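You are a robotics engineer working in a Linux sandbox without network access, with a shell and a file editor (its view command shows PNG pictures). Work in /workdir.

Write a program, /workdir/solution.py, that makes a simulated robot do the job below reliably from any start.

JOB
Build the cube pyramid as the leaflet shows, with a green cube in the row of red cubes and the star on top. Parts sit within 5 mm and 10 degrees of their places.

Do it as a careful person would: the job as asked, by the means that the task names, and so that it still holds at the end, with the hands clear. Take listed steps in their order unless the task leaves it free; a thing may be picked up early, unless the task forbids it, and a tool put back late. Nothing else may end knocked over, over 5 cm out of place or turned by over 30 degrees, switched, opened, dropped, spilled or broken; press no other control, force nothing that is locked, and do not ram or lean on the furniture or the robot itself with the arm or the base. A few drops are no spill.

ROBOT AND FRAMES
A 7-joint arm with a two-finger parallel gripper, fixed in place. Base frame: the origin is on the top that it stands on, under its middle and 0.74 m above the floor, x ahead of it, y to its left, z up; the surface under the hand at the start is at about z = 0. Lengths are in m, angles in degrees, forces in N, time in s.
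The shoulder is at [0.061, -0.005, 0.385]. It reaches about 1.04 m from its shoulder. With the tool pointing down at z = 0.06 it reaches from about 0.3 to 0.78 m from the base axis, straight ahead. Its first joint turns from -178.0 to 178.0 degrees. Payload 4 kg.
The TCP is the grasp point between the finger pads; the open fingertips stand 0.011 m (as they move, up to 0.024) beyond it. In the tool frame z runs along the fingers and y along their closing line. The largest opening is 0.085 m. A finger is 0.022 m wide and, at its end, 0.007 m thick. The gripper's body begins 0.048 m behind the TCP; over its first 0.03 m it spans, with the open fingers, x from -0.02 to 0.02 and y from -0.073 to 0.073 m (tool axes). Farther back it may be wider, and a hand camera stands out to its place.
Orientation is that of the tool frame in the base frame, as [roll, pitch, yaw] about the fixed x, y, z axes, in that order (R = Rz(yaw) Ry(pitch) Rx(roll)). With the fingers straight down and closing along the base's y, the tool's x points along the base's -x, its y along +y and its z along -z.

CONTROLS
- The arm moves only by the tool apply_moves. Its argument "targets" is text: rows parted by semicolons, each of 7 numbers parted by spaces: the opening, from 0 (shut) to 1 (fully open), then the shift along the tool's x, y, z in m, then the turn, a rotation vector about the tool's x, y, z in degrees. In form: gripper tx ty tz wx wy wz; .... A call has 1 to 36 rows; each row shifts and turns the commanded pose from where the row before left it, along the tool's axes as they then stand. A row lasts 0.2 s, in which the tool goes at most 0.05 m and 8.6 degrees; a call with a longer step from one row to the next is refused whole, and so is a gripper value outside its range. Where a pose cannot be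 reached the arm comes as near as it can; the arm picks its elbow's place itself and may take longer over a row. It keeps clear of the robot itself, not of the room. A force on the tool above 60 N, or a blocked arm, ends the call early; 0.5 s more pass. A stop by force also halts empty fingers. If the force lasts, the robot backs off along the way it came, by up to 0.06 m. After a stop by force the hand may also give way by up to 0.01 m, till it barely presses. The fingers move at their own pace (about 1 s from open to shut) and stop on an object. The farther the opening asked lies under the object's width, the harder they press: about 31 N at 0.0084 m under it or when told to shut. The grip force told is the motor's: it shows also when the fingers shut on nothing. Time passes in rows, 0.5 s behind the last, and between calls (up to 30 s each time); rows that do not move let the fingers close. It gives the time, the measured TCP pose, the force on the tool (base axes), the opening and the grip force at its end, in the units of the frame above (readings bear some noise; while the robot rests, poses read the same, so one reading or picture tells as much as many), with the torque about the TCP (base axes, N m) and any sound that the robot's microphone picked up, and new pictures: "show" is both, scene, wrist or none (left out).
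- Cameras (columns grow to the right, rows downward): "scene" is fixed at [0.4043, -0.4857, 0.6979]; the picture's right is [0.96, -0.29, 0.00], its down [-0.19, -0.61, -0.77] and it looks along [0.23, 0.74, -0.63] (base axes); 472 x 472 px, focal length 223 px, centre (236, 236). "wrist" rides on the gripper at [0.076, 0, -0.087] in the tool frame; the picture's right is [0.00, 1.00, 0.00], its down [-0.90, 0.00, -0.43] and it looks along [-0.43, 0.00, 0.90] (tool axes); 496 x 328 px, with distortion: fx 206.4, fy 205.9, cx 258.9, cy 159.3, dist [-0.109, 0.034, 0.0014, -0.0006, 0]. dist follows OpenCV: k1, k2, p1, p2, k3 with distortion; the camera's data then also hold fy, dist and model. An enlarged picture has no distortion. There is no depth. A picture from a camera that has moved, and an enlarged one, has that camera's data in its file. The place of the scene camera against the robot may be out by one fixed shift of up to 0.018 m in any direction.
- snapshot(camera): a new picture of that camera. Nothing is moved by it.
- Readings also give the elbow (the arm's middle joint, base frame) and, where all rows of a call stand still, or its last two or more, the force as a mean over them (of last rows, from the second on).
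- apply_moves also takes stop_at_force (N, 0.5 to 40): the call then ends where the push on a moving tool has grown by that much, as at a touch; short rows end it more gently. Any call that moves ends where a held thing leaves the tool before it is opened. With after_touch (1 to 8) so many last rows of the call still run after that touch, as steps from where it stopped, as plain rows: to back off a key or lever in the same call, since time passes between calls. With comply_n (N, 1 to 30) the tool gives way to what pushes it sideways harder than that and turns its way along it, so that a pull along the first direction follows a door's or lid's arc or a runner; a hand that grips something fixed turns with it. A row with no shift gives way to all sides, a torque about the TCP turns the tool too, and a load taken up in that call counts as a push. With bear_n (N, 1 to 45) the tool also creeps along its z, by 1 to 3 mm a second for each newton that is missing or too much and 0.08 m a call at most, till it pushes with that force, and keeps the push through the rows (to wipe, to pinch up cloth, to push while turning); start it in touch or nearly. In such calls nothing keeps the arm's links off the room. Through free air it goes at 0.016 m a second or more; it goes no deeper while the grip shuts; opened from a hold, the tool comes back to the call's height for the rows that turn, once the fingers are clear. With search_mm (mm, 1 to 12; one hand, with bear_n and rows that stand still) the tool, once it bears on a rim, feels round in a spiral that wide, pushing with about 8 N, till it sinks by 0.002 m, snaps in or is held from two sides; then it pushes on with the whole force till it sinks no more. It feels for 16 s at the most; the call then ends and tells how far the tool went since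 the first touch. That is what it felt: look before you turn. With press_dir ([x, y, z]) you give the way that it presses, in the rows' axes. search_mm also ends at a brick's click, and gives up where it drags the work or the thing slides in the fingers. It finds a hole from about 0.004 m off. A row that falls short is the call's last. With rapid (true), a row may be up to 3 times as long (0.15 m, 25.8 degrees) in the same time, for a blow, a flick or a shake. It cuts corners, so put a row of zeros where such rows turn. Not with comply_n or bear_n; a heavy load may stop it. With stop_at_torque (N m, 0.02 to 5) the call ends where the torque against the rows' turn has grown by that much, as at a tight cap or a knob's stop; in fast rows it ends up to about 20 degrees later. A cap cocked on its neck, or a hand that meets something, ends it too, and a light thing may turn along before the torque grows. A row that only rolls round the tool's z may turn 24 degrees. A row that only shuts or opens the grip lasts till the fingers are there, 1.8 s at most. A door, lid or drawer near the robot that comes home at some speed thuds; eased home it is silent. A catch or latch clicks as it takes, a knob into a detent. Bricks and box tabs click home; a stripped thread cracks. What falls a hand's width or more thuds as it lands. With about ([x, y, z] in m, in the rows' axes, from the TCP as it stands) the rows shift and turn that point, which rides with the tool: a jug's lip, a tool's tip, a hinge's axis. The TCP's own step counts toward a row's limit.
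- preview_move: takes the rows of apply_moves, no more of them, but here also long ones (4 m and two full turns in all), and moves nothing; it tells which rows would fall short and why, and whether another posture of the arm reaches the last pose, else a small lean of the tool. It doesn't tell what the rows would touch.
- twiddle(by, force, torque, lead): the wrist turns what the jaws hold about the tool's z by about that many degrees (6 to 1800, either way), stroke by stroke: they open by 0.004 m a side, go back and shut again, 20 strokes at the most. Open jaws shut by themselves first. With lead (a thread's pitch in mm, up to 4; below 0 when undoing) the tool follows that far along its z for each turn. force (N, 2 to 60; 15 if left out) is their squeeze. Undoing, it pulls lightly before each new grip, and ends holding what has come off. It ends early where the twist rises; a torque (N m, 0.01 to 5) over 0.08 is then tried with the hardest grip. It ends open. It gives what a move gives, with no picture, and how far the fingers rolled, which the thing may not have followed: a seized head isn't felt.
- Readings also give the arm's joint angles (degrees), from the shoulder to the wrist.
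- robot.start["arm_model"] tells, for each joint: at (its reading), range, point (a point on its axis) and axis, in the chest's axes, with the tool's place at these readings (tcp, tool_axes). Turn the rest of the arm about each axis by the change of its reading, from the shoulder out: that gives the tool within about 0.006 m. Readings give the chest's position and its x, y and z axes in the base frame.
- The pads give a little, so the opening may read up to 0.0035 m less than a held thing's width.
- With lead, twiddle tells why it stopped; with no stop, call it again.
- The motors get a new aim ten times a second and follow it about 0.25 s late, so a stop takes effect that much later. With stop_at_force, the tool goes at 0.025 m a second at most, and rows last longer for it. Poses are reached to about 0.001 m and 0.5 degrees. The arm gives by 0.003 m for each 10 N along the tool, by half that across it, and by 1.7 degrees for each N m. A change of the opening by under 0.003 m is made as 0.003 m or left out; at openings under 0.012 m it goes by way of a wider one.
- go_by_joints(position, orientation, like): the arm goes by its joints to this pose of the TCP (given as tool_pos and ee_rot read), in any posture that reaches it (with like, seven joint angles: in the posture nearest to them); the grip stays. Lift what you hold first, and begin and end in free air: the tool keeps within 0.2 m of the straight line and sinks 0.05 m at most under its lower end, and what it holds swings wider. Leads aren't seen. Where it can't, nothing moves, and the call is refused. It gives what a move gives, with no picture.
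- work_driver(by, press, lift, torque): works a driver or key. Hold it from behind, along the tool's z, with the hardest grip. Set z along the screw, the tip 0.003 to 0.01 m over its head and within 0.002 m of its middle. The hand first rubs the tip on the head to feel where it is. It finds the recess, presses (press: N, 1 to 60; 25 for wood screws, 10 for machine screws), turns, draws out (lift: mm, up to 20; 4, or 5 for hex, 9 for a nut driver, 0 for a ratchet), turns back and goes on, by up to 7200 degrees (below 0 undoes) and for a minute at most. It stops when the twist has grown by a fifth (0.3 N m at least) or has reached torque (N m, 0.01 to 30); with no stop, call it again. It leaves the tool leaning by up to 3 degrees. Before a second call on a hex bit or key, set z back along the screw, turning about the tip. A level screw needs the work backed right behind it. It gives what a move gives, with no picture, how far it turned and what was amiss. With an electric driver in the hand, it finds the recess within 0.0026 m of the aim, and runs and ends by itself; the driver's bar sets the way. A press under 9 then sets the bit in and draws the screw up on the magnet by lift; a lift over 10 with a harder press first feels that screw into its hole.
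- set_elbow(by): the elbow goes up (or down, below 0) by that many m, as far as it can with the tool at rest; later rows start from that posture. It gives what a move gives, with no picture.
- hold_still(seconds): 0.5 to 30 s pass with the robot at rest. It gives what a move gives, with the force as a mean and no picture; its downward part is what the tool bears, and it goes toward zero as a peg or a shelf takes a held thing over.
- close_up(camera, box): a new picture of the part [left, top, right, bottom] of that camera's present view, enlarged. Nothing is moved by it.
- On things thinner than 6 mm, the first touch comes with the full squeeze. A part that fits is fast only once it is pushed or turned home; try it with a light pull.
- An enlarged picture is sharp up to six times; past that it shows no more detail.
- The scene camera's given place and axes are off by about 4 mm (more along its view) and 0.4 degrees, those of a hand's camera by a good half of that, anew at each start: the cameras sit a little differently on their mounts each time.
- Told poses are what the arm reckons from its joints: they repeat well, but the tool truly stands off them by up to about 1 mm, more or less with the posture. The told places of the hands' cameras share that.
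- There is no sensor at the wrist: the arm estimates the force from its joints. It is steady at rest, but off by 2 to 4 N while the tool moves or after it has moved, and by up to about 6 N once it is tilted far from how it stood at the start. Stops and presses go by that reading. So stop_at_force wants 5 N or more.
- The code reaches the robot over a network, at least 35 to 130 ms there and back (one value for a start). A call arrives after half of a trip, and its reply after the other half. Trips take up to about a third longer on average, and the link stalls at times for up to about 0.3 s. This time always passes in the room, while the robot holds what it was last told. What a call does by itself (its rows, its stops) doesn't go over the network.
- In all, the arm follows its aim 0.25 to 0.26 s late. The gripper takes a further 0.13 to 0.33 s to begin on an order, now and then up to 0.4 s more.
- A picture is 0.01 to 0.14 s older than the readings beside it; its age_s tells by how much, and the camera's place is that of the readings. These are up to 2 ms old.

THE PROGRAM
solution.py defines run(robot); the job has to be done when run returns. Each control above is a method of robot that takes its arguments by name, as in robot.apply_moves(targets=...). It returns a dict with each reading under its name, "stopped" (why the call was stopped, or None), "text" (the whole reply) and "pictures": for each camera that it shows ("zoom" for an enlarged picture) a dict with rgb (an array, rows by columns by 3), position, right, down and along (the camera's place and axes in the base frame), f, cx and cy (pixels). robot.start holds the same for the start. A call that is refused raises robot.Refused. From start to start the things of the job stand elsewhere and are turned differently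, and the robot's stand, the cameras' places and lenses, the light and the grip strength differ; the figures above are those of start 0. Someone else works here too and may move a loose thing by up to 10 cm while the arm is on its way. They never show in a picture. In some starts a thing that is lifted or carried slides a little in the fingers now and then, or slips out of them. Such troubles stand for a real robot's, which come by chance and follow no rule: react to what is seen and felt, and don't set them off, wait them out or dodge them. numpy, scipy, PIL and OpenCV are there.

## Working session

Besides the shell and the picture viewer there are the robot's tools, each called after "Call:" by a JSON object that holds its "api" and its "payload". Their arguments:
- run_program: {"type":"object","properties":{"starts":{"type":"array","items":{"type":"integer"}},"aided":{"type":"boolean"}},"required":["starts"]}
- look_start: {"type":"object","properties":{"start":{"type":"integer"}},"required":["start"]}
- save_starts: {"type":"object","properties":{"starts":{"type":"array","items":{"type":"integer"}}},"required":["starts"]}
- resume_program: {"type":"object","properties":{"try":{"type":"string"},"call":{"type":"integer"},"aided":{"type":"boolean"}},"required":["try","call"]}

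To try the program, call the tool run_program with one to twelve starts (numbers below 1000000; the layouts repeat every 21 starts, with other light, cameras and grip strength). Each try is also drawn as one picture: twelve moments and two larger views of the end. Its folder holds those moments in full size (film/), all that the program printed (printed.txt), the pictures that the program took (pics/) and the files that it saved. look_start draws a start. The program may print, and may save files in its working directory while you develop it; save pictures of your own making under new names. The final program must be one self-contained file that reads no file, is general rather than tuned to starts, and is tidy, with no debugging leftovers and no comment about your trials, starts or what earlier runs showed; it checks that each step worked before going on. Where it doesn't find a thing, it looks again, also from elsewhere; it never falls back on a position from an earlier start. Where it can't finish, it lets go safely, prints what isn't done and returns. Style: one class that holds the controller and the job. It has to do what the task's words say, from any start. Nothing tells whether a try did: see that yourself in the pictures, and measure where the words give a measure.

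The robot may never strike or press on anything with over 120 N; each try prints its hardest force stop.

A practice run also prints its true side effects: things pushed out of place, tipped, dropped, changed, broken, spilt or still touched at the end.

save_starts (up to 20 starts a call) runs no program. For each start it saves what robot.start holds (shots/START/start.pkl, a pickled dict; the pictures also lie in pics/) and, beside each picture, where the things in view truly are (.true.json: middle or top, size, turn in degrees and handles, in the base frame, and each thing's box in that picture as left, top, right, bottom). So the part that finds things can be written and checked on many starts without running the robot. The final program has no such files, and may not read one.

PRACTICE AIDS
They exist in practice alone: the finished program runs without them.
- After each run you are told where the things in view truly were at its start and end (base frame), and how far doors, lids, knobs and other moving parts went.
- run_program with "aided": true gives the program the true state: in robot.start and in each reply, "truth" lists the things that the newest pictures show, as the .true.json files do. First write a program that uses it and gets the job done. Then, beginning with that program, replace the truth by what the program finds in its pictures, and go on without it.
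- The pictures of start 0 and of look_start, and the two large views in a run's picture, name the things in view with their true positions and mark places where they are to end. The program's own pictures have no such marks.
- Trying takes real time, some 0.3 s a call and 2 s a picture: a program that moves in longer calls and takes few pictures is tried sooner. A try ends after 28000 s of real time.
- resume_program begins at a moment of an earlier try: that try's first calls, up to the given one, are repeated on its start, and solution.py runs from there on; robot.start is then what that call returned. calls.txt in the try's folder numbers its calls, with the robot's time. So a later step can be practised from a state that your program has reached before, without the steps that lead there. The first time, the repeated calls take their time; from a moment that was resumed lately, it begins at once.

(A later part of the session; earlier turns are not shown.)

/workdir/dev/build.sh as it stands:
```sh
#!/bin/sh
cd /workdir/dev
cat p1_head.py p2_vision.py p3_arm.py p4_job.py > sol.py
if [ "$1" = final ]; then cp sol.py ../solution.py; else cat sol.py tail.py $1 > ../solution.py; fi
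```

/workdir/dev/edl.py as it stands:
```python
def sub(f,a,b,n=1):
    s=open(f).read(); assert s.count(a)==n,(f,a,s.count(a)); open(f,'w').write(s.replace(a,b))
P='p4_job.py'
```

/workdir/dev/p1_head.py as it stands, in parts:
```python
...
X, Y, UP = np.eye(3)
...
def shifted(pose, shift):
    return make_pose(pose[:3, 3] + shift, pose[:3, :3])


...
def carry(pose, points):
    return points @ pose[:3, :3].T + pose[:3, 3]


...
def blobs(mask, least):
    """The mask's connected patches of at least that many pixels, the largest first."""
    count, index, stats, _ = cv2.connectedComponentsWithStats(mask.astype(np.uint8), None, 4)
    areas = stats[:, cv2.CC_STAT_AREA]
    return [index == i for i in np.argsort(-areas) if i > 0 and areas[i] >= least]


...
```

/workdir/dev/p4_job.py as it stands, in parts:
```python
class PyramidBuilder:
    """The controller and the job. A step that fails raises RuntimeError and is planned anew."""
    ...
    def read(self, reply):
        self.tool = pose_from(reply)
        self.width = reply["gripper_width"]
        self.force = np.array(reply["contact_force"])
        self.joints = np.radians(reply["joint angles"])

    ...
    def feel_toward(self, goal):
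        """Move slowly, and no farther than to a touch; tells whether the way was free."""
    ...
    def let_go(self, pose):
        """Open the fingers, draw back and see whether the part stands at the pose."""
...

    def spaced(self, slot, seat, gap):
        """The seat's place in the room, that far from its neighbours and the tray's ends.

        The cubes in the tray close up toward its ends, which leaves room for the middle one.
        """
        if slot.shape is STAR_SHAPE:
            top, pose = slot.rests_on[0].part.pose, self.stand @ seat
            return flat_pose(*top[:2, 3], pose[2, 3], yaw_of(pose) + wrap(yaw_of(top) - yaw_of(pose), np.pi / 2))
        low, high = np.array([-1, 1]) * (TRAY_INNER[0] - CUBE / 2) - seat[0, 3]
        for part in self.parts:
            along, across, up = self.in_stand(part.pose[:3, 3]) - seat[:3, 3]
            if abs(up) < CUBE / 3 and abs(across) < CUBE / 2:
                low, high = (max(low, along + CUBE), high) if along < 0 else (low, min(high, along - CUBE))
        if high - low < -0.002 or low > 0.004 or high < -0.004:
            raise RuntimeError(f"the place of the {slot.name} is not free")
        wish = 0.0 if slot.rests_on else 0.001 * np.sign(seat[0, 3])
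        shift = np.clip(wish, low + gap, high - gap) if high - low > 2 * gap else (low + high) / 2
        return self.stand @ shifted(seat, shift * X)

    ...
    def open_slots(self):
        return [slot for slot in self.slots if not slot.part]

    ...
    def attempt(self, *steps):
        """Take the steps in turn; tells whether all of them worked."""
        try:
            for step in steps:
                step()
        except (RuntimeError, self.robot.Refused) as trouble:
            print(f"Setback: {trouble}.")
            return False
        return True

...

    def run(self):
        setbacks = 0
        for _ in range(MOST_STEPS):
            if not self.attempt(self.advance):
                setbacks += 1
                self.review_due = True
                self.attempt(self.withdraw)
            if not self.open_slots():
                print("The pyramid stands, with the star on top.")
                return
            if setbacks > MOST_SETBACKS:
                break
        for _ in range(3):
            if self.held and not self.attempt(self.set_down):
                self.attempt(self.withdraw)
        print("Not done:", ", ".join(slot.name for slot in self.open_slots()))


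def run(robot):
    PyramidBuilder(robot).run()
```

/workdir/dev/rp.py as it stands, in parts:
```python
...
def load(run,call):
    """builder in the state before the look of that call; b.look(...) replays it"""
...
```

```bash
cd /workdir/dev; cat > ed10.py <<'EOF'
from edl import *
sub('p1_head.py' if 'count, index, stats' in open('/workdir/dev/p1_head.py').read() else 'p2_vision.py', "    count, index, stats, _ = cv2", "    _, index, stats, _ = cv2")
sub(P, """    def spaced(self, slot, seat, gap):""", """    def set_down_here(self):
        \"\"\"Lower the held part onto whatever is under it, and let it go there.\"\"\"
        height = carry(self.tool @ self.held.grip, self.held.shape.corners)[:, 2].min()
        self.feel_toward(shifted(self.aim, -height * UP))
        self.let_go(self.tool @ self.held.grip)

    def spaced(self, slot, seat, gap):""")
sub(P, "except (RuntimeError, self.robot.Refused) as trouble:", "except (RuntimeError, ValueError, self.robot.Refused) as trouble:")
sub(P, """    def run(self):
""", """    def give_up(self):
        \"\"\"Let go of a held part as safely as can be, and tell what is not done.\"\"\"
        for step in (self.set_down, self.set_down, self.set_down_here):
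            if self.held and not self.attempt(step):
                self.attempt(self.withdraw)
        print("Not done:", ", ".join(slot.name for slot in self.open_slots()))

    def run(self):
""")
sub(P, """        for _ in range(3):
            if self.held and not self.attempt(self.set_down):
                self.attempt(self.withdraw)
        print("Not done:", ", ".join(slot.name for slot in self.open_slots()))


def run""", """        self.give_up()


def run""")
EOF
python3 ed10.py; ./build.sh; python3 lint.py | head -4; python3 - <<'EOF'
import numpy as np
for n in ('leaf.npy','leafT.npy'):
    a=np.load('/workdir/dev/'+n); print(n,a.shape,a.dtype,a.max())
EOF
ls /workdir/runs | head -8; ls /workdir/runs/001*/pics | head -40
```

```text
unused method __init__
unused fn run
1623 lines; >120: [] >110: 19
["# The leaflet's rows, from the bottom up and from left to right as seen from the front.", "# Coloured spots of the leaflet's print: colour, way right of its middle, way up from its foot.", "# Ways to grip: the TCP's shift from the part's middle along the tool's axes, and the spare opening.", '# Where a close fit is tried, jam after jam: ahead of the hand and to its left, in mm. The rounded', "# edge of the star's base makes it look a little farther from the camera than it is.", '# How far a pose may be off, along and about its own axes.', '# Geometry', '# Pictures', '# Arm and plans', '    # Moving', '    # Seeing', '    # Getting to know the room', '    # Planning', '    # Handling', '    # The job']
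leaf.npy (4, 3) float64 0.8493083436396283
leafT.npy (292, 410, 3) float32 1.155
002_start1
003_start13
005_start0
006_start0
007_start1
007_start10
007_start11
007_start13ls: cannot access '/workdir/runs/001*/pics': No such file or directory
```

```bash
cd /workdir; ls runs/002_start1/pics runs/003_start13/pics pics 2>/dev/null | head -80; python3 - <<'EOF'
import numpy as np, cv2
a=np.load('/workdir/dev/leafT.npy')
im=np.clip(a*230,0,255).astype(np.uint8)
cv2.imwrite('/workdir/dev/a.png', cv2.resize(im[:,:,::-1],None,fx=3,fy=3,interpolation=cv2.INTER_CUBIC))
EOF
```

```text
pics:

runs/002_start1/pics:
000_scene.json
000_scene.png
000_wrist.json
000_wrist.png

runs/003_start13/pics:
000_scene.json
000_scene.png
000_wrist.json
000_wrist.png
001_zoom.json
001_zoom.png
002_zoom.json
002_zoom.png
003_zoom.json
003_zoom.png
004_zoom.json
004_zoom.png
005_zoom.json
005_zoom.png
006_zoom.json
006_zoom.png
007_zoom.json
007_zoom.png
008_zoom.json
008_zoom.png
009_zoom.json
009_zoom.png
```

View /workdir/dev/a.png

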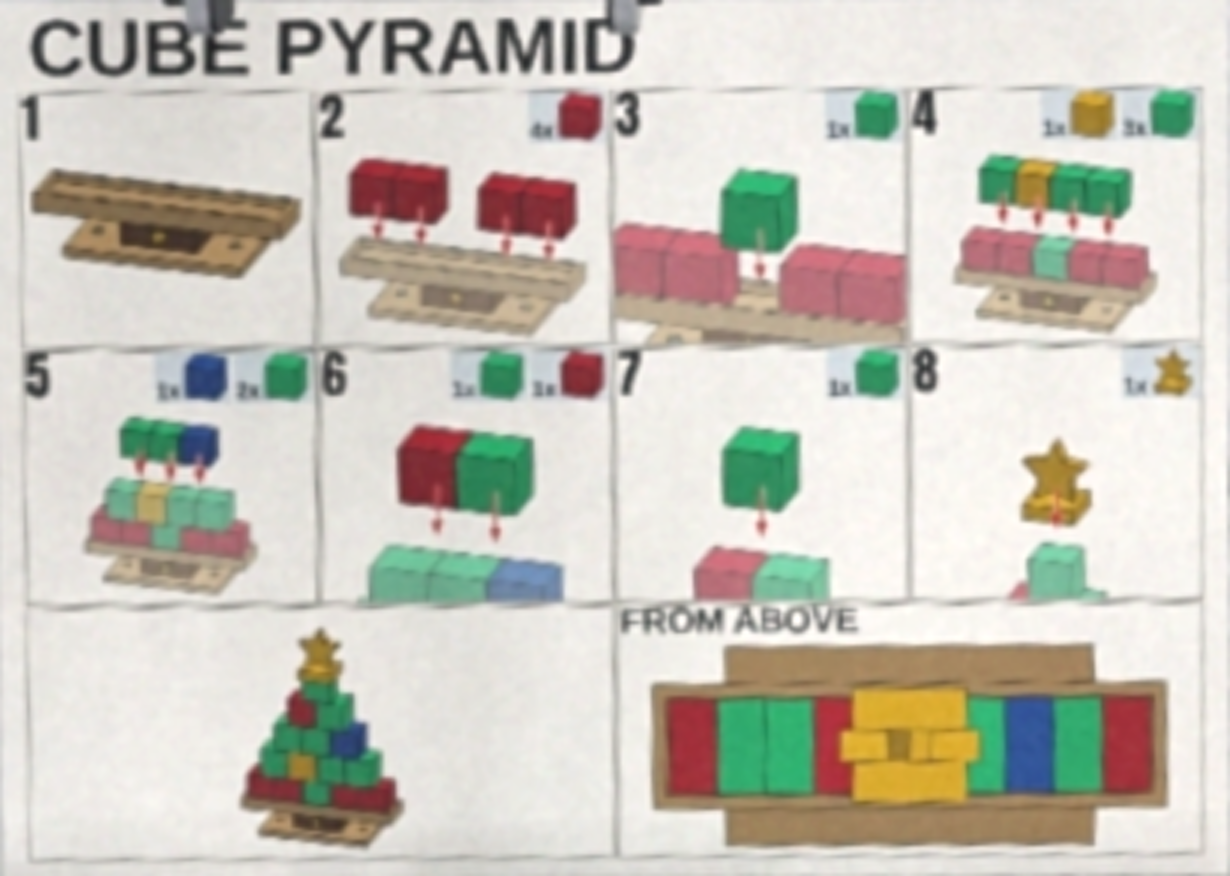

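```bash
cd /workdir/dev; cat > giveup.py <<'EOF'


MOST_STEPS = 4
_run = run
def run(robot):
    if robot.start["tool_pos"][1] < 0.19 or robot.start["tool_pos"][1] > 0.21:
        def _no(self): raise RuntimeError("test: no spot")
        PyramidBuilder.free_spot = _no
    _run(robot)
EOF
./build.sh giveup.py; python3 - <<'EOF'
import pickle
for s in range(0,8):
    print(s, pickle.load(open(f'/workdir/shots/{s}/start.pkl','rb'))['tool_pos'])
EOF
```

```text
0 [0.4043, 0.1978, 0.2694]
1 [0.4801, 0.2542, 0.3397]
2 [0.5085, 0.192, 0.3578]
3 [0.4906, 0.1453, 0.3016]
4 [0.2261, 0.371, 0.3274]
5 [0.2266, 0.386, 0.3185]
6 [0.4303, 0.3238, 0.2567]
7 [0.2912, 0.4587, 0.3013]
```

Call:
{"api": "run_program", "payload": {"starts": [0,1]}}

```text
start 0: the program ran to its end; ended at 90 s after 53 calls; force stops 0; side effects: none; picture: runs/026_start0/film.png
truly, at the start (base frame, m): cube middle [0.431, 0.265, 0.018], turned 153.0 degrees; cube middle [0.388, 0.171, 0.018], turned -90.0 degrees; cube middle [0.767, -0.028, 0.018], turned -53.0 degrees; cube middle [0.466, 0.188, 0.018], turned 99.0 degrees; cube middle [0.593, -0.088, 0.018], turned -75.0 degrees; cube middle [0.426, -0.076, 0.018], turned -164.0 degrees; cube middle [0.56, 0.249, 0.018], turned 165.0 degrees; cube middle [0.578, 0.132, 0.018], turned -49.0 degrees; cube middle [0.8, 0.041, 0.018], turned 131.0 degrees; cube middle [0.667, 0.162, 0.018], turned -3.0 degrees; cube middle [0.282, 0.165, 0.018], turned 38.0 degrees; cube middle [0.154, 0.159, 0.018], turned 152.0 degrees; cube middle [0.577, 0.017, 0.018], turned -164.0 degrees; cube middle [0.415, 0.036, 0.018], turned 55.0 degrees; cube middle [0.243, 0.235, 0.018], turned 5.0 degrees; star topper middle [0.776,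 0.138, 0.032], turned -159.0 degrees
truly, at the end (base frame, m): cube middle [0.431, 0.265, 0.018], turned 153.0 degrees; cube middle [0.388, 0.171, 0.018], turned -90.0 degrees; cube middle [0.767, -0.028, 0.018], turned -53.0 degrees; cube middle [0.685, 0.05, 0.018], turned 95.0 degrees; cube middle [0.593, -0.088, 0.018], turned -75.0 degrees; cube middle [0.426, -0.076, 0.018], turned -164.0 degrees; cube middle [0.56, 0.249, 0.018], turned 165.0 degrees; cube middle [0.578, 0.132, 0.018], turned -49.0 degrees; cube middle [0.8, 0.041, 0.018], turned 131.0 degrees; cube middle [0.667, 0.162, 0.018], turned -3.0 degrees; cube middle [0.282, 0.165, 0.018], turned 38.0 degrees; cube middle [0.508, -0.049, 0.018], turned 174.0 degrees; cube middle [0.577, 0.017, 0.018], turned -164.0 degrees; cube middle [0.415, 0.036, 0.018], turned 55.0 degrees; cube middle [0.243, 0.235, 0.018], turned 5.0 degrees; star topper middle [0.776, 0.138, 0.032], turned -159.0 degrees
Not done: red cube 1 of row 1, red cube 2 of row 1, red cube 5 of row 1, red cube 4 of row 1, green cube 3 of row 1, green cube 1 of row 2, yellow cube 2 of row 2, green cube 3 of row 2, green cube 4 of row 2, green cube 1 of row 3, green cube 2 of row 3, blue cube 3 of row 3, red cube 1 of row 4, green cube 2 of row 4, green cube 1 of row 5, star

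start 1: the program ran to its end; ended at 83 s after 54 calls; force stops 0; side effects: none; picture: runs/026_start1/film.png
truly, at the start (base frame, m): cube middle [0.149, 0.509, 0.018], turned -61.0 degrees; cube middle [0.217, 0.265, 0.018], turned -31.0 degrees; cube middle [0.762, 0.324, 0.018], turned -174.0 degrees; cube middle [0.602, 0.16, 0.018], turned 86.0 degrees; cube middle [0.504, 0.15, 0.018], turned 62.0 degrees; cube middle [0.346, 0.362, 0.018], turned -11.0 degrees; cube middle [0.81, 0.211, 0.018], turned 6.0 degrees; cube middle [0.651, 0.371, 0.018], turned 7.0 degrees; cube middle [0.392, 0.154, 0.018], turned 90.0 degrees; cube middle [0.521, 0.306, 0.018], turned -91.0 degrees; cube middle [0.411, 0.093, 0.018], turned 169.0 degrees; cube middle [0.27, 0.419, 0.018], turned -160.0 degrees; cube middle [0.685, 0.14, 0.018], turned -115.0 degrees; cube middle [0.449, 0.341, 0.018], turned 174.0 degrees; cube middle [0.151, 0.27, 0.018], turned 87.0 degrees; star topper middle [0.621, 0.242, 0.032], turned -36.0 degrees
truly, at the end (base frame, m): cube middle [0.149, 0.509, 0.018], turned -61.0 degrees; cube middle [0.217, 0.265, 0.018], turned -31.0 degrees; cube middle [0.762, 0.324, 0.018], turned -174.0 degrees; cube middle [0.601, 0.161, 0.018], turned 87.0 degrees; cube middle [0.386, 0.25, 0.054], turned 0.0 degrees; cube middle [0.346, 0.362, 0.018], turned -11.0 degrees; cube middle [0.81, 0.211, 0.018], turned 6.0 degrees; cube middle [0.651, 0.371, 0.018], turned 7.0 degrees; cube middle [0.392, 0.154, 0.018], turned 90.0 degrees; cube middle [0.521, 0.306, 0.018], turned -91.0 degrees; cube middle [0.411, 0.093, 0.018], turned 169.0 degrees; cube middle [0.27, 0.419, 0.018], turned -160.0 degrees; cube middle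 [0.685, 0.14, 0.018], turned -115.0 degrees; cube middle [0.449, 0.341, 0.018], turned 174.0 degrees; cube middle [0.151, 0.27, 0.018], turned 87.0 degrees; star topper middle [0.621, 0.242, 0.032], turned -36.0 degrees
Setback: test: no spot.
Setback: test: no spot.
Not done: red cube 2 of row 1, red cube 5 of row 1, red cube 4 of row 1, green cube 3 of row 1, green cube 1 of row 2, yellow cube 2 of row 2, green cube 3 of row 2, green cube 4 of row 2, green cube 1 of row 3, green cube 2 of row 3, blue cube 3 of row 3, red cube 1 of row 4, green cube 2 of row 4, green cube 1 of row 5, star
```

```bash
cd /workdir/dev; ./build.sh final; cmp sol.py ../solution.py && tail -n 45 ../solution.py; grep -nE "open\(|pickle|truth|aided|import " ../solution.py; ls ../runs/025_start28 ../runs/025_start28/film
```

```text
            self.move(backed_off(self.aim, 0.05))

    def attempt(self, *steps):
        """Take the steps in turn; tells whether all of them worked."""
        try:
            for step in steps:
                step()
        except (RuntimeError, ValueError, self.robot.Refused) as trouble:
            print(f"Setback: {trouble}.")
            return False
        return True

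    def advance(self):
        """Do what is next."""
        if not self.spots:
            self.survey()
        else:
            self.fill(self.open_slots()[0])
        if not self.open_slots():
            self.inspect()

    def give_up(self):
        """Let go of a held part as safely as can be, and tell what is not done."""
        for step in (self.set_down, self.set_down, self.set_down_here):
            if self.held and not self.attempt(step):
                self.attempt(self.withdraw)
        print("Not done:", ", ".join(slot.name for slot in self.open_slots()))

    def run(self):
        setbacks = 0
        for _ in range(MOST_STEPS):
            if not self.attempt(self.advance):
                setbacks += 1
                self.review_due = True
                self.attempt(self.withdraw)
            if not self.open_slots():
                print("The pyramid stands, with the star on top.")
                return
            if setbacks > MOST_SETBACKS:
                break
        self.give_up()


def run(robot):
    PyramidBuilder(robot).run()
7:import functools
8:import itertools
9:from types import SimpleNamespace as Record
11:import cv2
12:import numpy as np
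13:from scipy.linalg import block_diag
14:from scipy.ndimage import map_coordinates
15:from scipy.spatial import ConvexHull
16:from scipy.spatial.transform import Rotation
../runs/025_start28:
calls.txt
film
film.png
log.txt
pics
printed.txt
solution.py
states.pkl

../runs/025_start28/film:
00_0s.png
01_20s.png
02_48s.png
03_84s.png
04_108s.png
05_136s.png
06_169s.png
07_210s.png
08_263s.png
09_366s.png
10_454s.png
11_544s.png
```

Call:
{"api": "run_program", "payload": {"starts": [44,50,55,56,57,58,59,60,61,62,63,70]}}

```text
start 44: the program ran to its end; ended at 520 s after 359 calls; force stops 0; side effects: none; picture: runs/027_start44/film.png
truly, at the start (base frame, m): cube middle [0.287, 0.266, 0.018], turned -177.0 degrees; cube middle [0.24, 0.065, 0.018], turned 73.0 degrees; cube middle [0.395, -0.198, 0.018], turned 29.0 degrees; cube middle [0.632, -0.193, 0.018], turned 123.0 degrees; cube middle [0.507, -0.252, 0.018], turned 56.0 degrees; cube middle [0.48, -0.013, 0.018], turned -18.0 degrees; cube middle [0.497, -0.154, 0.018], turned 136.0 degrees; cube middle [0.341, -0.15, 0.018], turned 112.0 degrees; cube middle [0.47, -0.359, 0.018], turned 168.0 degrees; cube middle [0.258, -0.248, 0.018], turned 67.0 degrees; cube middle [0.24, -0.032, 0.018], turned 70.0 degrees; cube middle [0.413, 0.007, 0.018], turned 143.0 degrees; cube middle [0.772, -0.345, 0.018], turned -63.0 degrees; cube middle [0.54, -0.073, 0.018], turned 94.0 degrees; cube middle [0.283, 0.131, 0.018], turned -140.0 degrees; star topper middle [0.671, -0.249, 0.032], turned -124.0 degrees
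truly, at the end (base frame, m): cube middle [0.423, -0.14, 0.054], turned 45.0 degrees; cube middle [0.369, -0.086, 0.054], turned 45.0 degrees; cube middle [0.356, -0.073, 0.09], turned -45.0 degrees; cube middle [0.449, -0.166, 0.054], turned 135.0 degrees; cube middle [0.343, -0.061, 0.054], turned 45.0 degrees; cube middle [0.409, -0.126, 0.09], turned -45.0 degrees; cube middle [0.383, -0.1, 0.09], turned 45.0 degrees; cube middle [0.396, -0.113, 0.054], turned 45.0 degrees; cube middle [0.41, -0.126, 0.162], turned 135.0 degrees; cube middle [0.37, -0.086, 0.126], turned 45.0 degrees; cube middle [0.397, -0.113, 0.126], turned 45.0 degrees; cube middle [0.423, -0.14, 0.126], turned 135.0 degrees; cube middle [0.382, -0.1, 0.162], turned -45.0 degrees; cube middle [0.436, -0.153, 0.09], turned 45.0 degrees; cube middle [0.396, -0.113, 0.198], turned 135.0 degrees; star topper middle [0.396, -0.113, 0.239], turned 135.0 degrees
The pyramid stands, with the star on top.

start 50: the program ran to its end; ended at 477 s after 355 calls; force stops 0; side effects: none; picture: runs/027_start50/film.png
truly, at the start (base frame, m): cube middle [0.545, 0.053, 0.018], turned -41.0 degrees; cube middle [0.479, 0.149, 0.018], turned -171.0 degrees; cube middle [0.705, 0.46, 0.018], turned 135.0 degrees; cube middle [0.558, 0.376, 0.018], turned -101.0 degrees; cube middle [0.543, 0.472, 0.018], turned 112.0 degrees; cube middle [0.337, 0.012, 0.018], turned -44.0 degrees; cube middle [0.503, 0.423, 0.018], turned 117.0 degrees; cube middle [0.162, 0.068, 0.018], turned 162.0 degrees; cube middle [0.562, 0.236, 0.018], turned -33.0 degrees; cube middle [0.612, 0.291, 0.018], turned 95.0 degrees; cube middle [0.365, 0.243, 0.018], turned -91.0 degrees; cube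 middle [0.263, 0.092, 0.018], turned 50.0 degrees; cube middle [0.681, 0.322, 0.018], turned 48.0 degrees; cube middle [0.325, 0.318, 0.018], turned -175.0 degrees; cube middle [0.45, 0.336, 0.018], turned -170.0 degrees; star topper middle [0.515, 0.657, 0.032], turned 39.0 degrees
truly, at the end (base frame, m): cube middle [0.52, 0.307, 0.054], turned -45.0 degrees; cube middle [0.415, 0.202, 0.054], turned -135.0 degrees; cube middle [0.467, 0.254, 0.198], turned 135.0 degrees; cube middle [0.44, 0.228, 0.054], turned -135.0 degrees; cube middle [0.454, 0.241, 0.162], turned 135.0 degrees; cube middle [0.481, 0.268, 0.162], turned -45.0 degrees; cube middle [0.453, 0.241, 0.09], turned 135.0 degrees; cube middle [0.467, 0.255, 0.126], turned -135.0 degrees; cube middle [0.428, 0.215, 0.09], turned 45.0 degrees; cube middle [0.507, 0.294, 0.09], turned 135.0 degrees; cube middle [0.481, 0.268, 0.09], turned -45.0 degrees; cube middle [0.494, 0.281, 0.126], turned 45.0 degrees; cube middle [0.494, 0.282, 0.054], turned 45.0 degrees; cube middle [0.441, 0.228, 0.126], turned 135.0 degrees; cube middle [0.467, 0.254, 0.054], turned 135.0 degrees; star topper middle [0.468, 0.254, 0.239], turned 45.0 degrees
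The pyramid stands, with the star on top.

start 55: the program ran to its end; ended at 114 s after 79 calls; force stops 0; side effects: none; picture: runs/027_start55/film.png
truly, at the start (base frame, m): cube middle [0.656, 0.571, 0.018], turned 28.0 degrees; cube middle [0.701, 0.346, 0.018], turned -41.0 degrees; cube middle [0.212, 0.03, 0.018], turned -174.0 degrees; cube middle [0.544, 0.197, 0.018], turned 77.0 degrees; cube middle [0.32, 0.439, 0.018], turned -31.0 degrees; cube middle [0.374, 0.512, 0.018], turned 123.0 degrees; cube middle [0.131, 0.28, 0.018], turned -80.0 degrees; cube middle [0.614, 0.326, 0.018], turned -51.0 degrees; cube middle [0.341, 0.166, 0.018], turned -14.0 degrees; cube middle [0.379, -0.099, 0.018], turned 15.0 degrees; cube middle [0.518, 0.294, 0.018], turned -127.0 degrees; cube middle [0.505, 0.504, 0.018], turned 175.0 degrees; cube middle [0.314, 0.238, 0.018], turned -166.0 degrees; cube middle [0.833, 0.589, 0.018], turned -26.0 degrees; cube middle [0.633, 0.413, 0.018], turned 72.0 degrees; star topper middle [0.374, 0.36, 0.032], turned 168.0 degrees
truly, at the end (base frame, m): cube middle [0.656, 0.571, 0.018], turned 28.0 degrees; cube middle [0.701, 0.346, 0.018], turned -41.0 degrees; cube middle [0.212, 0.03, 0.018], turned -174.0 degrees; cube middle [0.544, 0.198, 0.018], turned 77.0 degrees; cube middle [0.32, 0.439, 0.018], turned -31.0 degrees; cube middle [0.374, 0.512, 0.018], turned 123.0 degrees; cube middle [0.131, 0.28, 0.018], turned -80.0 degrees; cube middle [0.614, 0.326, 0.018], turned -51.0 degrees; cube middle [0.341, 0.166, 0.018], turned -14.0 degrees; cube middle [0.379, -0.099, 0.018], turned 15.0 degrees; cube middle [0.518, 0.294, 0.018], turned -127.0 degrees; cube middle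 [0.505, 0.504, 0.018], turned 175.0 degrees; cube middle [0.314, 0.238, 0.018], turned -166.0 degrees; cube middle [0.402, 0.439, 0.018], turned -37.0 degrees; cube middle [0.633, 0.413, 0.018], turned 72.0 degrees; star topper middle [0.374, 0.36, 0.032], turned 168.0 degrees
Setback: it found no way there; nothing moved.
Setback: it found no way there; nothing moved.
Setback: it found no way there; nothing moved.
Setback: it found no way there; nothing moved.
Setback: it found no way there; nothing moved.
Setback: it found no way there; nothing moved.
Setback: it found no way there; nothing moved.
Setback: it found no way there; nothing moved.
Setback: it found no way there; nothing moved.
Setback: it found no way there; nothing moved.
Setback: it found no way there; nothing moved.
Setback: it found no way there; nothing moved.
Setback: it found no way there; nothing moved.
Setback: it found no way there; nothing moved.
Setback: it found no way there; nothing moved.
Not done: red cube 1 of row 1, red cube 2 of row 1, red cube 5 of row 1, red cube 4 of row 1, green cube 3 of row 1, green cube 1 of row 2, yellow cube 2 of row 2, green cube 3 of row 2, green cube 4 of row 2, green cube 1 of row 3, green cube 2 of row 3, blue cube 3 of row 3, red cube 1 of row 4, green cube 2 of row 4, green cube 1 of row 5, star

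start 56: the program ran to its end; ended at 503 s after 362 calls; force stops 0; side effects: none; picture: runs/027_start56/film.png
truly, at the start (base frame, m): cube middle [0.332, 0.092, 0.018], turned 16.0 degrees; cube middle [0.185, -0.034, 0.018], turned -96.0 degrees; cube middle [0.822, 0.054, 0.018], turned -153.0 degrees; cube middle [0.397, 0.117, 0.018], turned 160.0 degrees; cube middle [0.394, 0.007, 0.018], turned -141.0 degrees; cube middle [0.486, 0.155, 0.018], turned -84.0 degrees; cube middle [0.639, 0.102, 0.018], turned -88.0 degrees; cube middle [0.263, 0.191, 0.018], turned 65.0 degrees; cube middle [0.566, 0.137, 0.018], turned -137.0 degrees; cube middle [0.713, -0.049, 0.018], turned -113.0 degrees; cube middle [0.487, -0.056, 0.018], turned 4.0 degrees; cube middle [0.47, -0.123, 0.018], turned 76.0 degrees; cube middle [0.567, -0.104, 0.018], turned 179.0 degrees; cube middle [0.602, 0.003, 0.018], turned -151.0 degrees; cube middle [0.334, -0.111, 0.018], turned 163.0 degrees; star topper middle [0.884, -0.039, 0.032], turned -116.0 degrees
truly, at the end (base frame, m): cube middle [0.491, 0.05, 0.162], turned 0.0 degrees; cube middle [0.436, 0.05, 0.054], turned -90.0 degrees; cube middle [0.511, 0.05, 0.198], turned -180.0 degrees; cube middle [0.584, 0.05, 0.054], turned -180.0 degrees; cube middle [0.472, 0.05, 0.054], turned 180.0 degrees; cube middle [0.529, 0.05, 0.09], turned -90.0 degrees; cube middle [0.492, 0.049, 0.09], turned -90.0 degrees; cube middle [0.53, 0.05, 0.162], turned 0.0 degrees; cube middle [0.511, 0.05, 0.054], turned -180.0 degrees; cube middle [0.474, 0.05, 0.126], turned -90.0 degrees; cube middle [0.567, 0.05, 0.09], turned 0.0 degrees; cube middle [0.548, 0.049, 0.126], turned 90.0 degrees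; cube middle [0.548, 0.05, 0.054], turned -180.0 degrees; cube middle [0.455, 0.049, 0.09], turned -90.0 degrees; cube middle [0.512, 0.05, 0.126], turned -180.0 degrees; star topper middle [0.511, 0.049, 0.239], turned 1.0 degrees
The pyramid stands, with the star on top.

start 57: the program ran to its end; ended at 501 s after 363 calls; force stops 0; side effects: none; picture: runs/027_start57/film.png
truly, at the start (base frame, m): cube middle [0.352, 0.018, 0.018], turned 2.0 degrees; cube middle [0.332, 0.305, 0.018], turned -91.0 degrees; cube middle [0.686, 0.344, 0.018], turned -118.0 degrees; cube middle [0.408, 0.211, 0.018], turned -78.0 degrees; cube middle [0.381, 0.081, 0.018], turned 117.0 degrees; cube middle [0.487, 0.224, 0.018], turned -14.0 degrees; cube middle [0.233, 0.228, 0.018], turned -44.0 degrees; cube middle [0.598, 0.179, 0.018], turned -114.0 degrees; cube middle [0.799, 0.234, 0.018], turned -145.0 degrees; cube middle [0.277, 0.161, 0.018], turned 136.0 degrees; cube middle [0.277, 0.045, 0.018], turned -39.0 degrees; cube middle [0.552, -0.048, 0.018], turned 33.0 degrees; cube middle [0.314, 0.239, 0.018], turned 175.0 degrees; cube middle [0.151, 0.21, 0.018], turned 137.0 degrees; star topper middle [0.578, 0.07, 0.032], turned -144.0 degrees; leaflet middle [0.378, 0.462, 0.133], turned 2.0 degrees
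truly, at the end (base frame, m): cube middle [0.372, 0.15, 0.054], turned 0.0 degrees; cube middle [0.391, 0.151, 0.162], turned -90.0 degrees; cube middle [0.372, 0.15, 0.126], turned 180.0 degrees; cube middle [0.448, 0.15, 0.054], turned -180.0 degrees; cube middle [0.335, 0.15, 0.054], turned -180.0 degrees; cube middle [0.41, 0.151, 0.054], turned -179.0 degrees; cube middle [0.391, 0.151, 0.09], turned -90.0 degrees; cube middle [0.428, 0.151, 0.162], turned -90.0 degrees; cube middle [0.41, 0.15, 0.126], turned -90.0 degrees; cube middle [0.41, 0.151, 0.198], turned -179.0 degrees; cube middle [0.429, 0.151, 0.09], turned 180.0 degrees; cube middle [0.447, 0.151, 0.126], turned 0.0 degrees; cube middle [0.484, 0.15, 0.054], turned 0.0 degrees; cube middle [0.354, 0.151, 0.09], turned 90.0 degrees; cube middle [0.466, 0.151, 0.09], turned 90.0 degrees; star topper middle [0.409, 0.151, 0.239], turned -179.0 degrees
The pyramid stands, with the star on top.

start 58: the program ran to its end; ended at 460 s after 335 calls; force stops 0; side effects: none; picture: runs/027_start58/film.png
truly, at the start (base frame, m): cube middle [0.191, 0.207, 0.018], turned 157.0 degrees; cube middle [0.264, -0.13, 0.018], turned 125.0 degrees; cube middle [0.478, -0.067, 0.018], turned 158.0 degrees; cube middle [0.28, -0.407, 0.018], turned 179.0 degrees; cube middle [0.51, -0.436, 0.018], turned -117.0 degrees; cube middle [0.271, 0.125, 0.018], turned -84.0 degrees; cube middle [0.44, -0.122, 0.018], turned 156.0 degrees; cube middle [0.535, -0.196, 0.018], turned -12.0 degrees; cube middle [0.358, -0.307, 0.018], turned -41.0 degrees; cube middle [0.587, -0.356, 0.018], turned 125.0 degrees; cube middle [0.34, 0.007, 0.018], turned 72.0 degrees; cube middle [0.342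, -0.224, 0.018], turned 110.0 degrees; cube middle [0.603, -0.259, 0.018], turned 85.0 degrees; cube middle [0.409, -0.379, 0.018], turned 60.0 degrees; cube middle [0.245, -0.049, 0.018], turned 7.0 degrees; star topper middle [0.692, -0.276, 0.032], turned -133.0 degrees
truly, at the end (base frame, m): cube middle [0.382, -0.171, 0.162], turned 45.0 degrees; cube middle [0.343, -0.131, 0.054], turned 135.0 degrees; cube middle [0.409, -0.198, 0.09], turned 135.0 degrees; cube middle [0.448, -0.237, 0.054], turned -135.0 degrees; cube middle [0.423, -0.21, 0.054], turned -135.0 degrees; cube middle [0.395, -0.184, 0.198], turned -135.0 degrees; cube middle [0.382, -0.171, 0.09], turned 45.0 degrees; cube middle [0.356, -0.144, 0.09], turned -45.0 degrees; cube middle [0.396, -0.185, 0.054], turned -45.0 degrees; cube middle [0.409, -0.197, 0.162], turned 135.0 degrees; cube middle [0.37, -0.158, 0.126], turned 45.0 degrees; cube middle [0.422, -0.211, 0.126], turned -135.0 degrees; cube middle [0.369, -0.157, 0.054], turned 45.0 degrees; cube middle [0.435, -0.224, 0.09], turned 45.0 degrees; cube middle [0.396, -0.184, 0.126], turned -45.0 degrees; star topper middle [0.395, -0.184, 0.239], turned 135.0 degrees
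The pyramid stands, with the star on top.

start 59: the program ran to its end; ended at 519 s after 372 calls; force stops 0; side effects: none; picture: runs/027_start59/film.png
truly, at the start (base frame, m): cube middle [0.54, 0.058, 0.018], turned -148.0 degrees; cube middle [0.258, -0.08, 0.018], turned -84.0 degrees; cube middle [0.492, 0.352, 0.018], turned -38.0 degrees; cube middle [0.472, 0.478, 0.018], turned 62.0 degrees; cube middle [0.567, 0.364, 0.018], turned -29.0 degrees; cube middle [0.184, 0.141, 0.018], turned 84.0 degrees; cube middle [0.42, 0.394, 0.018], turned 81.0 degrees; cube middle [0.563, 0.233, 0.018], turned 64.0 degrees; cube middle [0.762, 0.303, 0.018], turned -102.0 degrees; cube middle [0.665, 0.358, 0.018], turned -88.0 degrees; cube middle [0.146, 0.238, 0.018], turned -85.0 degrees; cube middle [0.431, 0.089, 0.018], turned -83.0 degrees; cube middle [0.554, 0.517, 0.018], turned 73.0 degrees; cube middle [0.361, 0.299, 0.018], turned -84.0 degrees; cube middle [0.303, 0.227, 0.018], turned 83.0 degrees; star topper middle [0.666, 0.257, 0.032], turned 133.0 degrees
truly, at the end (base frame, m): cube middle [0.439, 0.228, 0.054], turned -135.0 degrees; cube middle [0.453, 0.241, 0.162], turned -45.0 degrees; cube middle [0.427, 0.215, 0.09], turned 46.0 degrees; cube middle [0.519, 0.307, 0.054], turned 45.0 degrees; cube middle [0.414, 0.202, 0.054], turned -45.0 degrees; cube middle [0.467, 0.255, 0.198], turned 135.0 degrees; cube middle [0.454, 0.242, 0.09], turned 45.0 degrees; cube middle [0.467, 0.254, 0.054], turned 135.0 degrees; cube middle [0.48, 0.268, 0.162], turned -45.0 degrees; cube middle [0.467, 0.255, 0.126], turned -45.0 degrees; cube middle [0.44, 0.229, 0.126], turned -45.0 degrees; cube middle [0.493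, 0.282, 0.126], turned -45.0 degrees; cube middle [0.494, 0.281, 0.054], turned 45.0 degrees; cube middle [0.48, 0.268, 0.09], turned -45.0 degrees; cube middle [0.507, 0.295, 0.09], turned 45.0 degrees; star topper middle [0.467, 0.255, 0.239], turned -135.0 degrees
The pyramid stands, with the star on top.

start 60: the program ran to its end; ended at 548 s after 376 calls; force stops 0; side effects: none; picture: runs/027_start60/film.png
truly, at the start (base frame, m): cube middle [0.405, 0.315, 0.018], turned 50.0 degrees; cube middle [0.315, 0.13, 0.018], turned -123.0 degrees; cube middle [0.774, 0.342, 0.018], turned -112.0 degrees; cube middle [0.492, 0.335, 0.018], turned 164.0 degrees; cube middle [0.717, 0.151, 0.018], turned -115.0 degrees; cube middle [0.554, 0.403, 0.018], turned 79.0 degrees; cube middle [0.769, 0.264, 0.018], turned 175.0 degrees; cube middle [0.249, 0.253, 0.018], turned -167.0 degrees; cube middle [0.864, 0.168, 0.018], turned -121.0 degrees; cube middle [0.638, 0.199, 0.018], turned 177.0 degrees; cube middle [0.155, 0.32, 0.018], turned -49.0 degrees; cube middle [0.389, 0.241, 0.018], turned -96.0 degrees; cube middle [0.679, 0.324, 0.018], turned -90.0 degrees; cube middle [0.299, 0.398, 0.018], turned 139.0 degrees; cube middle [0.511, 0.131, 0.018], turned 157.0 degrees; star topper middle [0.579, 0.325, 0.032], turned 22.0 degrees
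truly, at the end (base frame, m): cube middle [0.472, 0.25, 0.054], turned 90.0 degrees; cube middle [0.492, 0.25, 0.162], turned 180.0 degrees; cube middle [0.529, 0.25, 0.162], turned -180.0 degrees; cube middle [0.435, 0.25, 0.054], turned 90.0 degrees; cube middle [0.548, 0.251, 0.054], turned -90.0 degrees; cube middle [0.529, 0.251, 0.09], turned 0.0 degrees; cube middle [0.492, 0.25, 0.09], turned -180.0 degrees; cube middle [0.51, 0.25, 0.126], turned -180.0 degrees; cube middle [0.567, 0.25, 0.09], turned -90.0 degrees; cube middle [0.454, 0.25, 0.09], turned -180.0 degrees; cube middle [0.51, 0.251, 0.198], turned -90.0 degrees; cube middle [0.548, 0.25, 0.126], turned 90.0 degrees; cube middle [0.584, 0.25, 0.054], turned -90.0 degrees; cube middle [0.473, 0.25, 0.126], turned 90.0 degrees; cube middle [0.51, 0.25, 0.054], turned -180.0 degrees; star topper middle [0.511, 0.251, 0.239], turned 1.0 degrees
The pyramid stands, with the star on top.

start 61: the program ran to its end; ended at 494 s after 346 calls; force stops 0; side effects: none; picture: runs/027_start61/film.png
truly, at the start (base frame, m): cube middle [0.236, -0.282, 0.018], turned -173.0 degrees; cube middle [0.139, -0.339, 0.018], turned -73.0 degrees; cube middle [0.256, -0.619, 0.018], turned 77.0 degrees; cube middle [0.22, -0.211, 0.018], turned -10.0 degrees; cube middle [0.275, -0.438, 0.018], turned 47.0 degrees; cube middle [0.353, -0.21, 0.018], turned 87.0 degrees; cube middle [0.14, -0.555, 0.018], turned -4.0 degrees; cube middle [0.353, -0.469, 0.018], turned 42.0 degrees; cube middle [0.222, -0.738, 0.018], turned -161.0 degrees; cube middle [0.309, -0.719, 0.018], turned 162.0 degrees; cube middle [0.266, -0.058, 0.018], turned 82.0 degrees; cube middle [0.28,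 -0.126, 0.018], turned 165.0 degrees; cube middle [0.307, -0.545, 0.018], turned -76.0 degrees; cube middle [0.093, -0.198, 0.018], turned -35.0 degrees; cube middle [0.109, -0.49, 0.018], turned 7.0 degrees; star topper middle [0.316, -0.368, 0.032], turned -180.0 degrees
truly, at the end (base frame, m): cube middle [0.2, -0.484, 0.054], turned 180.0 degrees; cube middle [0.2, -0.372, 0.054], turned 0.0 degrees; cube middle [0.2, -0.427, 0.09], turned 90.0 degrees; cube middle [0.2, -0.392, 0.162], turned -90.0 degrees; cube middle [0.199, -0.336, 0.054], turned 0.0 degrees; cube middle [0.2, -0.373, 0.126], turned 90.0 degrees; cube middle [0.2, -0.391, 0.09], turned 0.0 degrees; cube middle [0.2, -0.354, 0.09], turned 1.0 degrees; cube middle [0.2, -0.43, 0.162], turned 180.0 degrees; cube middle [0.2, -0.411, 0.126], turned 180.0 degrees; cube middle [0.2, -0.409, 0.198], turned 0.0 degrees; cube middle [0.201, -0.448, 0.126], turned 90.0 degrees; cube middle [0.2, -0.448, 0.054], turned -90.0 degrees; cube middle [0.2, -0.468, 0.09], turned 0.0 degrees; cube middle [0.2, -0.411, 0.054], turned 0.0 degrees; star topper middle [0.2, -0.409, 0.239], turned 90.0 degrees
The pyramid stands, with the star on top.

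start 62: the program ran to its end; ended at 166 s after 117 calls; force stops 0; side effects: none; picture: runs/027_start62/film.png
truly, at the start (base frame, m): cube middle [0.757, 0.324, 0.018], turned -48.0 degrees; cube middle [0.663, 0.294, 0.018], turned 105.0 degrees; cube middle [0.417, 0.15, 0.018], turned -167.0 degrees; cube middle [0.444, 0.272, 0.018], turned -113.0 degrees; cube middle [0.676, 0.123, 0.018], turned -113.0 degrees; cube middle [0.873, 0.216, 0.018], turned -38.0 degrees; cube middle [0.444, 0.069, 0.018], turned 149.0 degrees; cube middle [0.677, 0.213, 0.018], turned -52.0 degrees; cube middle [0.212, -0.053, 0.018], turned 92.0 degrees; cube middle [0.492, 0.012, 0.018], turned 84.0 degrees; cube middle [0.795, 0.394, 0.018], turned 85.0 degrees; cube middle [0.604, 0.261, 0.018], turned 70.0 degrees; cube middle [0.375, -0.16, 0.018], turned 60.0 degrees; cube middle [0.574, 0.066, 0.018], turned -59.0 degrees; cube middle [0.565, 0.329, 0.018], turned 28.0 degrees; star topper middle [0.428, -0.116, 0.032], turned 56.0 degrees
truly, at the end (base frame, m): cube middle [0.757, 0.324, 0.018], turned -48.0 degrees; cube middle [0.663, 0.294, 0.018], turned 105.0 degrees; cube middle [0.417, 0.15, 0.018], turned -167.0 degrees; cube middle [0.443, 0.272, 0.018], turned -113.0 degrees; cube middle [0.676, 0.123, 0.018], turned -113.0 degrees; cube middle [0.399, 0.223, 0.018], turned -12.0 degrees; cube middle [0.444, 0.069, 0.018], turned 149.0 degrees; cube middle [0.677, 0.213, 0.018], turned -52.0 degrees; cube middle [0.212, -0.053, 0.018], turned 92.0 degrees; cube middle [0.492, 0.012, 0.018], turned 84.0 degrees; cube middle [0.664, 0.382, 0.018], turned 122.0 degrees; cube middle [0.4, -0.025, 0.018], turned -4.0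 degrees; cube middle [0.375, -0.16, 0.018], turned 60.0 degrees; cube middle [0.574, 0.066, 0.018], turned -59.0 degrees; cube middle [0.565, 0.329, 0.018], turned 28.0 degrees; star topper middle [0.428, -0.116, 0.032], turned 56.0 degrees
Setback: it found no way there; nothing moved.
Setback: it found no way there; nothing moved.
Setback: it found no way there; nothing moved.
Setback: it found no way there; nothing moved.
Setback: it found no way there; nothing moved.
Setback: it found no way there; nothing moved.
Setback: it found no way there; nothing moved.
Setback: it found no way there; nothing moved.
Setback: it found no way there; nothing moved.
Setback: it found no way there; nothing moved.
Setback: it found no way there; nothing moved.
Setback: it found no way there; nothing moved.
Setback: it found no way there; nothing moved.
Setback: it found no way there; nothing moved.
Setback: it found no way there; nothing moved.
Not done: red cube 1 of row 1, red cube 2 of row 1, red cube 5 of row 1, red cube 4 of row 1, green cube 3 of row 1, green cube 1 of row 2, yellow cube 2 of row 2, green cube 3 of row 2, green cube 4 of row 2, green cube 1 of row 3, green cube 2 of row 3, blue cube 3 of row 3, red cube 1 of row 4, green cube 2 of row 4, green cube 1 of row 5, star

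start 63: the program ran to its end; ended at 506 s after 365 calls; force stops 0; side effects: none; picture: runs/027_start63/film.png
truly, at the start (base frame, m): cube middle [0.431, 0.265, 0.018], turned 153.0 degrees; cube middle [0.388, 0.171, 0.018], turned -90.0 degrees; cube middle [0.767, -0.028, 0.018], turned -53.0 degrees; cube middle [0.467, 0.188, 0.018], turned 99.0 degrees; cube middle [0.593, -0.088, 0.018], turned -75.0 degrees; cube middle [0.426, -0.077, 0.018], turned -164.0 degrees; cube middle [0.56, 0.249, 0.018], turned 165.0 degrees; cube middle [0.578, 0.132, 0.018], turned -49.0 degrees; cube middle [0.8, 0.04, 0.018], turned 131.0 degrees; cube middle [0.667, 0.162, 0.018], turned -4.0 degrees; cube middle [0.282, 0.165, 0.018], turned 38.0 degrees; cube middle [0.155, 0.159, 0.018], turned 152.0 degrees; cube middle [0.577, 0.017, 0.018], turned -164.0 degrees; cube middle [0.415, 0.036, 0.018], turned 55.0 degrees; cube middle [0.243, 0.235, 0.018], turned 5.0 degrees; star topper middle [0.776, 0.138, 0.032], turned -159.0 degrees
truly, at the end (base frame, m): cube middle [0.498, 0.1, 0.054], turned 90.0 degrees; cube middle [0.422, 0.1, 0.054], turned 180.0 degrees; cube middle [0.479, 0.101, 0.162], turned -90.0 degrees; cube middle [0.386, 0.099, 0.054], turned 90.0 degrees; cube middle [0.441, 0.101, 0.162], turned -90.0 degrees; cube middle [0.479, 0.1, 0.09], turned -180.0 degrees; cube middle [0.441, 0.101, 0.09], turned -180.0 degrees; cube middle [0.404, 0.101, 0.09], turned -89.0 degrees; cube middle [0.459, 0.1, 0.198], turned 91.0 degrees; cube middle [0.423, 0.101, 0.126], turned 0.0 degrees; cube middle [0.517, 0.101, 0.09], turned 0.0 degrees; cube middle [0.499, 0.1, 0.126], turned -180.0 degrees; cube middle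 [0.534, 0.099, 0.054], turned 180.0 degrees; cube middle [0.46, 0.1, 0.054], turned 0.0 degrees; cube middle [0.46, 0.101, 0.126], turned -90.0 degrees; star topper middle [0.459, 0.101, 0.239], turned -179.0 degrees
The pyramid stands, with the star on top.

start 70: the program ran to its end; ended at 646 s after 435 calls; force stops 0; side effects: none; picture: runs/027_start70/film.png
truly, at the start (base frame, m): cube middle [0.266, 0.386, 0.018], turned -37.0 degrees; cube middle [0.439, 0.176, 0.018], turned 105.0 degrees; cube middle [0.792, 0.307, 0.018], turned 121.0 degrees; cube middle [0.674, 0.334, 0.018], turned -63.0 degrees; cube middle [0.564, 0.324, 0.018], turned -6.0 degrees; cube middle [0.076, 0.397, 0.018], turned 89.0 degrees; cube middle [0.721, 0.119, 0.018], turned 75.0 degrees; cube middle [0.065, 0.315, 0.018], turned -99.0 degrees; cube middle [0.335, 0.331, 0.018], turned -79.0 degrees; cube middle [0.702, 0.256, 0.018], turned -82.0 degrees; cube middle [0.188, 0.412, 0.018], turned 116.0 degrees; cube middle [0.416, 0.348, 0.018], turned -16.0 degrees; cube middle [0.766, 0.224, 0.018], turned 145.0 degrees; cube middle [0.436, 0.063, 0.018], turned 7.0 degrees; cube middle [0.264, 0.155, 0.018], turned -119.0 degrees; star topper middle [0.501, 0.316, 0.032], turned -101.0 degrees
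truly, at the end (base frame, m): cube middle [0.492, 0.25, 0.162], turned -90.0 degrees; cube middle [0.472, 0.249, 0.054], turned 0.0 degrees; cube middle [0.473, 0.25, 0.126], turned 90.0 degrees; cube middle [0.584, 0.25, 0.054], turned -90.0 degrees; cube middle [0.435, 0.25, 0.054], turned 0.0 degrees; cube middle [0.51, 0.25, 0.198], turned 0.0 degrees; cube middle [0.492, 0.25, 0.09], turned 90.0 degrees; cube middle [0.529, 0.251, 0.162], turned 180.0 degrees; cube middle [0.454, 0.25, 0.09], turned -90.0 degrees; cube middle [0.511, 0.25, 0.054], turned -90.0 degrees; cube middle [0.511, 0.251, 0.126], turned 0.0 degrees; cube middle [0.547, 0.25, 0.126], turned -90.0 degrees; cube middle [0.548, 0.25, 0.054], turned 90.0 degrees; cube middle [0.529, 0.251, 0.09], turned 0.0 degrees; cube middle [0.567, 0.25, 0.09], turned -180.0 degrees; star topper middle [0.51, 0.25, 0.239], turned -180.0 degrees
Setback: the part slipped out of the fingers.
Setback: the grip failed.
Setback: the grip failed.
Setback: the grip failed.
The pyramid stands, with the star on top.
```

```bash
cd /workdir/runs; cut -c1-260 027_start55/calls.txt | sed -n 22,56p; echo; cut -c1-260 027_start62/calls.txt | sed -n 66,94p
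```

```text
22 38.8 s preview_move
23 42.8 s apply_moves
24 42.9 s snapshot
25 44.3 s apply_moves
26 48.8 s apply_moves
27 50.9 s apply_moves
28 52.7 s apply_moves
29 52.9 s preview_move
30 56.5 s apply_moves
31 56.7 s snapshot
32 57.1 s close_up
33 58.3 s apply_moves
34 62.4 s apply_moves
35 63.6 s apply_moves
36 65.4 s apply_moves
37 65.5 s snapshot
38 66.1 s preview_move
39 69.7 s apply_moves
40 69.8 s snapshot
41 71.2 s apply_moves
42 75.0 s apply_moves
43 77.0 s apply_moves
44 78.8 s apply_moves
45 81.6 s apply_moves
46 82.6 s apply_moves
47 83.6 s apply_moves
48 84.6 s apply_moves
49 85.5 s apply_moves
50 86.5 s apply_moves
51 87.5 s apply_moves
52 88.4 s apply_moves
53 89.4 s apply_moves
54 90.4 s apply_moves
55 91.3 s apply_moves
56 92.3 s apply_moves

66 105.7 s apply_moves
67 105.8 s preview_move
68 109.7 s apply_moves
69 109.7 s snapshot
70 110.2 s close_up
71 111.4 s apply_moves
72 115.3 s apply_moves
73 116.5 s apply_moves
74 118.3 s apply_moves
75 118.3 s snapshot
76 118.7 s preview_move
77 123.1 s apply_moves
78 123.1 s snapshot
79 124.5 s apply_moves
80 128.2 s apply_moves
81 130.1 s apply_moves
82 131.8 s apply_moves
83 134.7 s apply_moves
84 135.5 s apply_moves
85 136.3 s apply_moves
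86 137.2 s apply_moves
87 138.1 s apply_moves
88 138.9 s apply_moves
89 139.8 s apply_moves
90 140.7 s apply_moves
91 141.6 s apply_moves
92 142.5 s apply_moves
93 143.3 s apply_moves
94 144.2 s apply_moves
```

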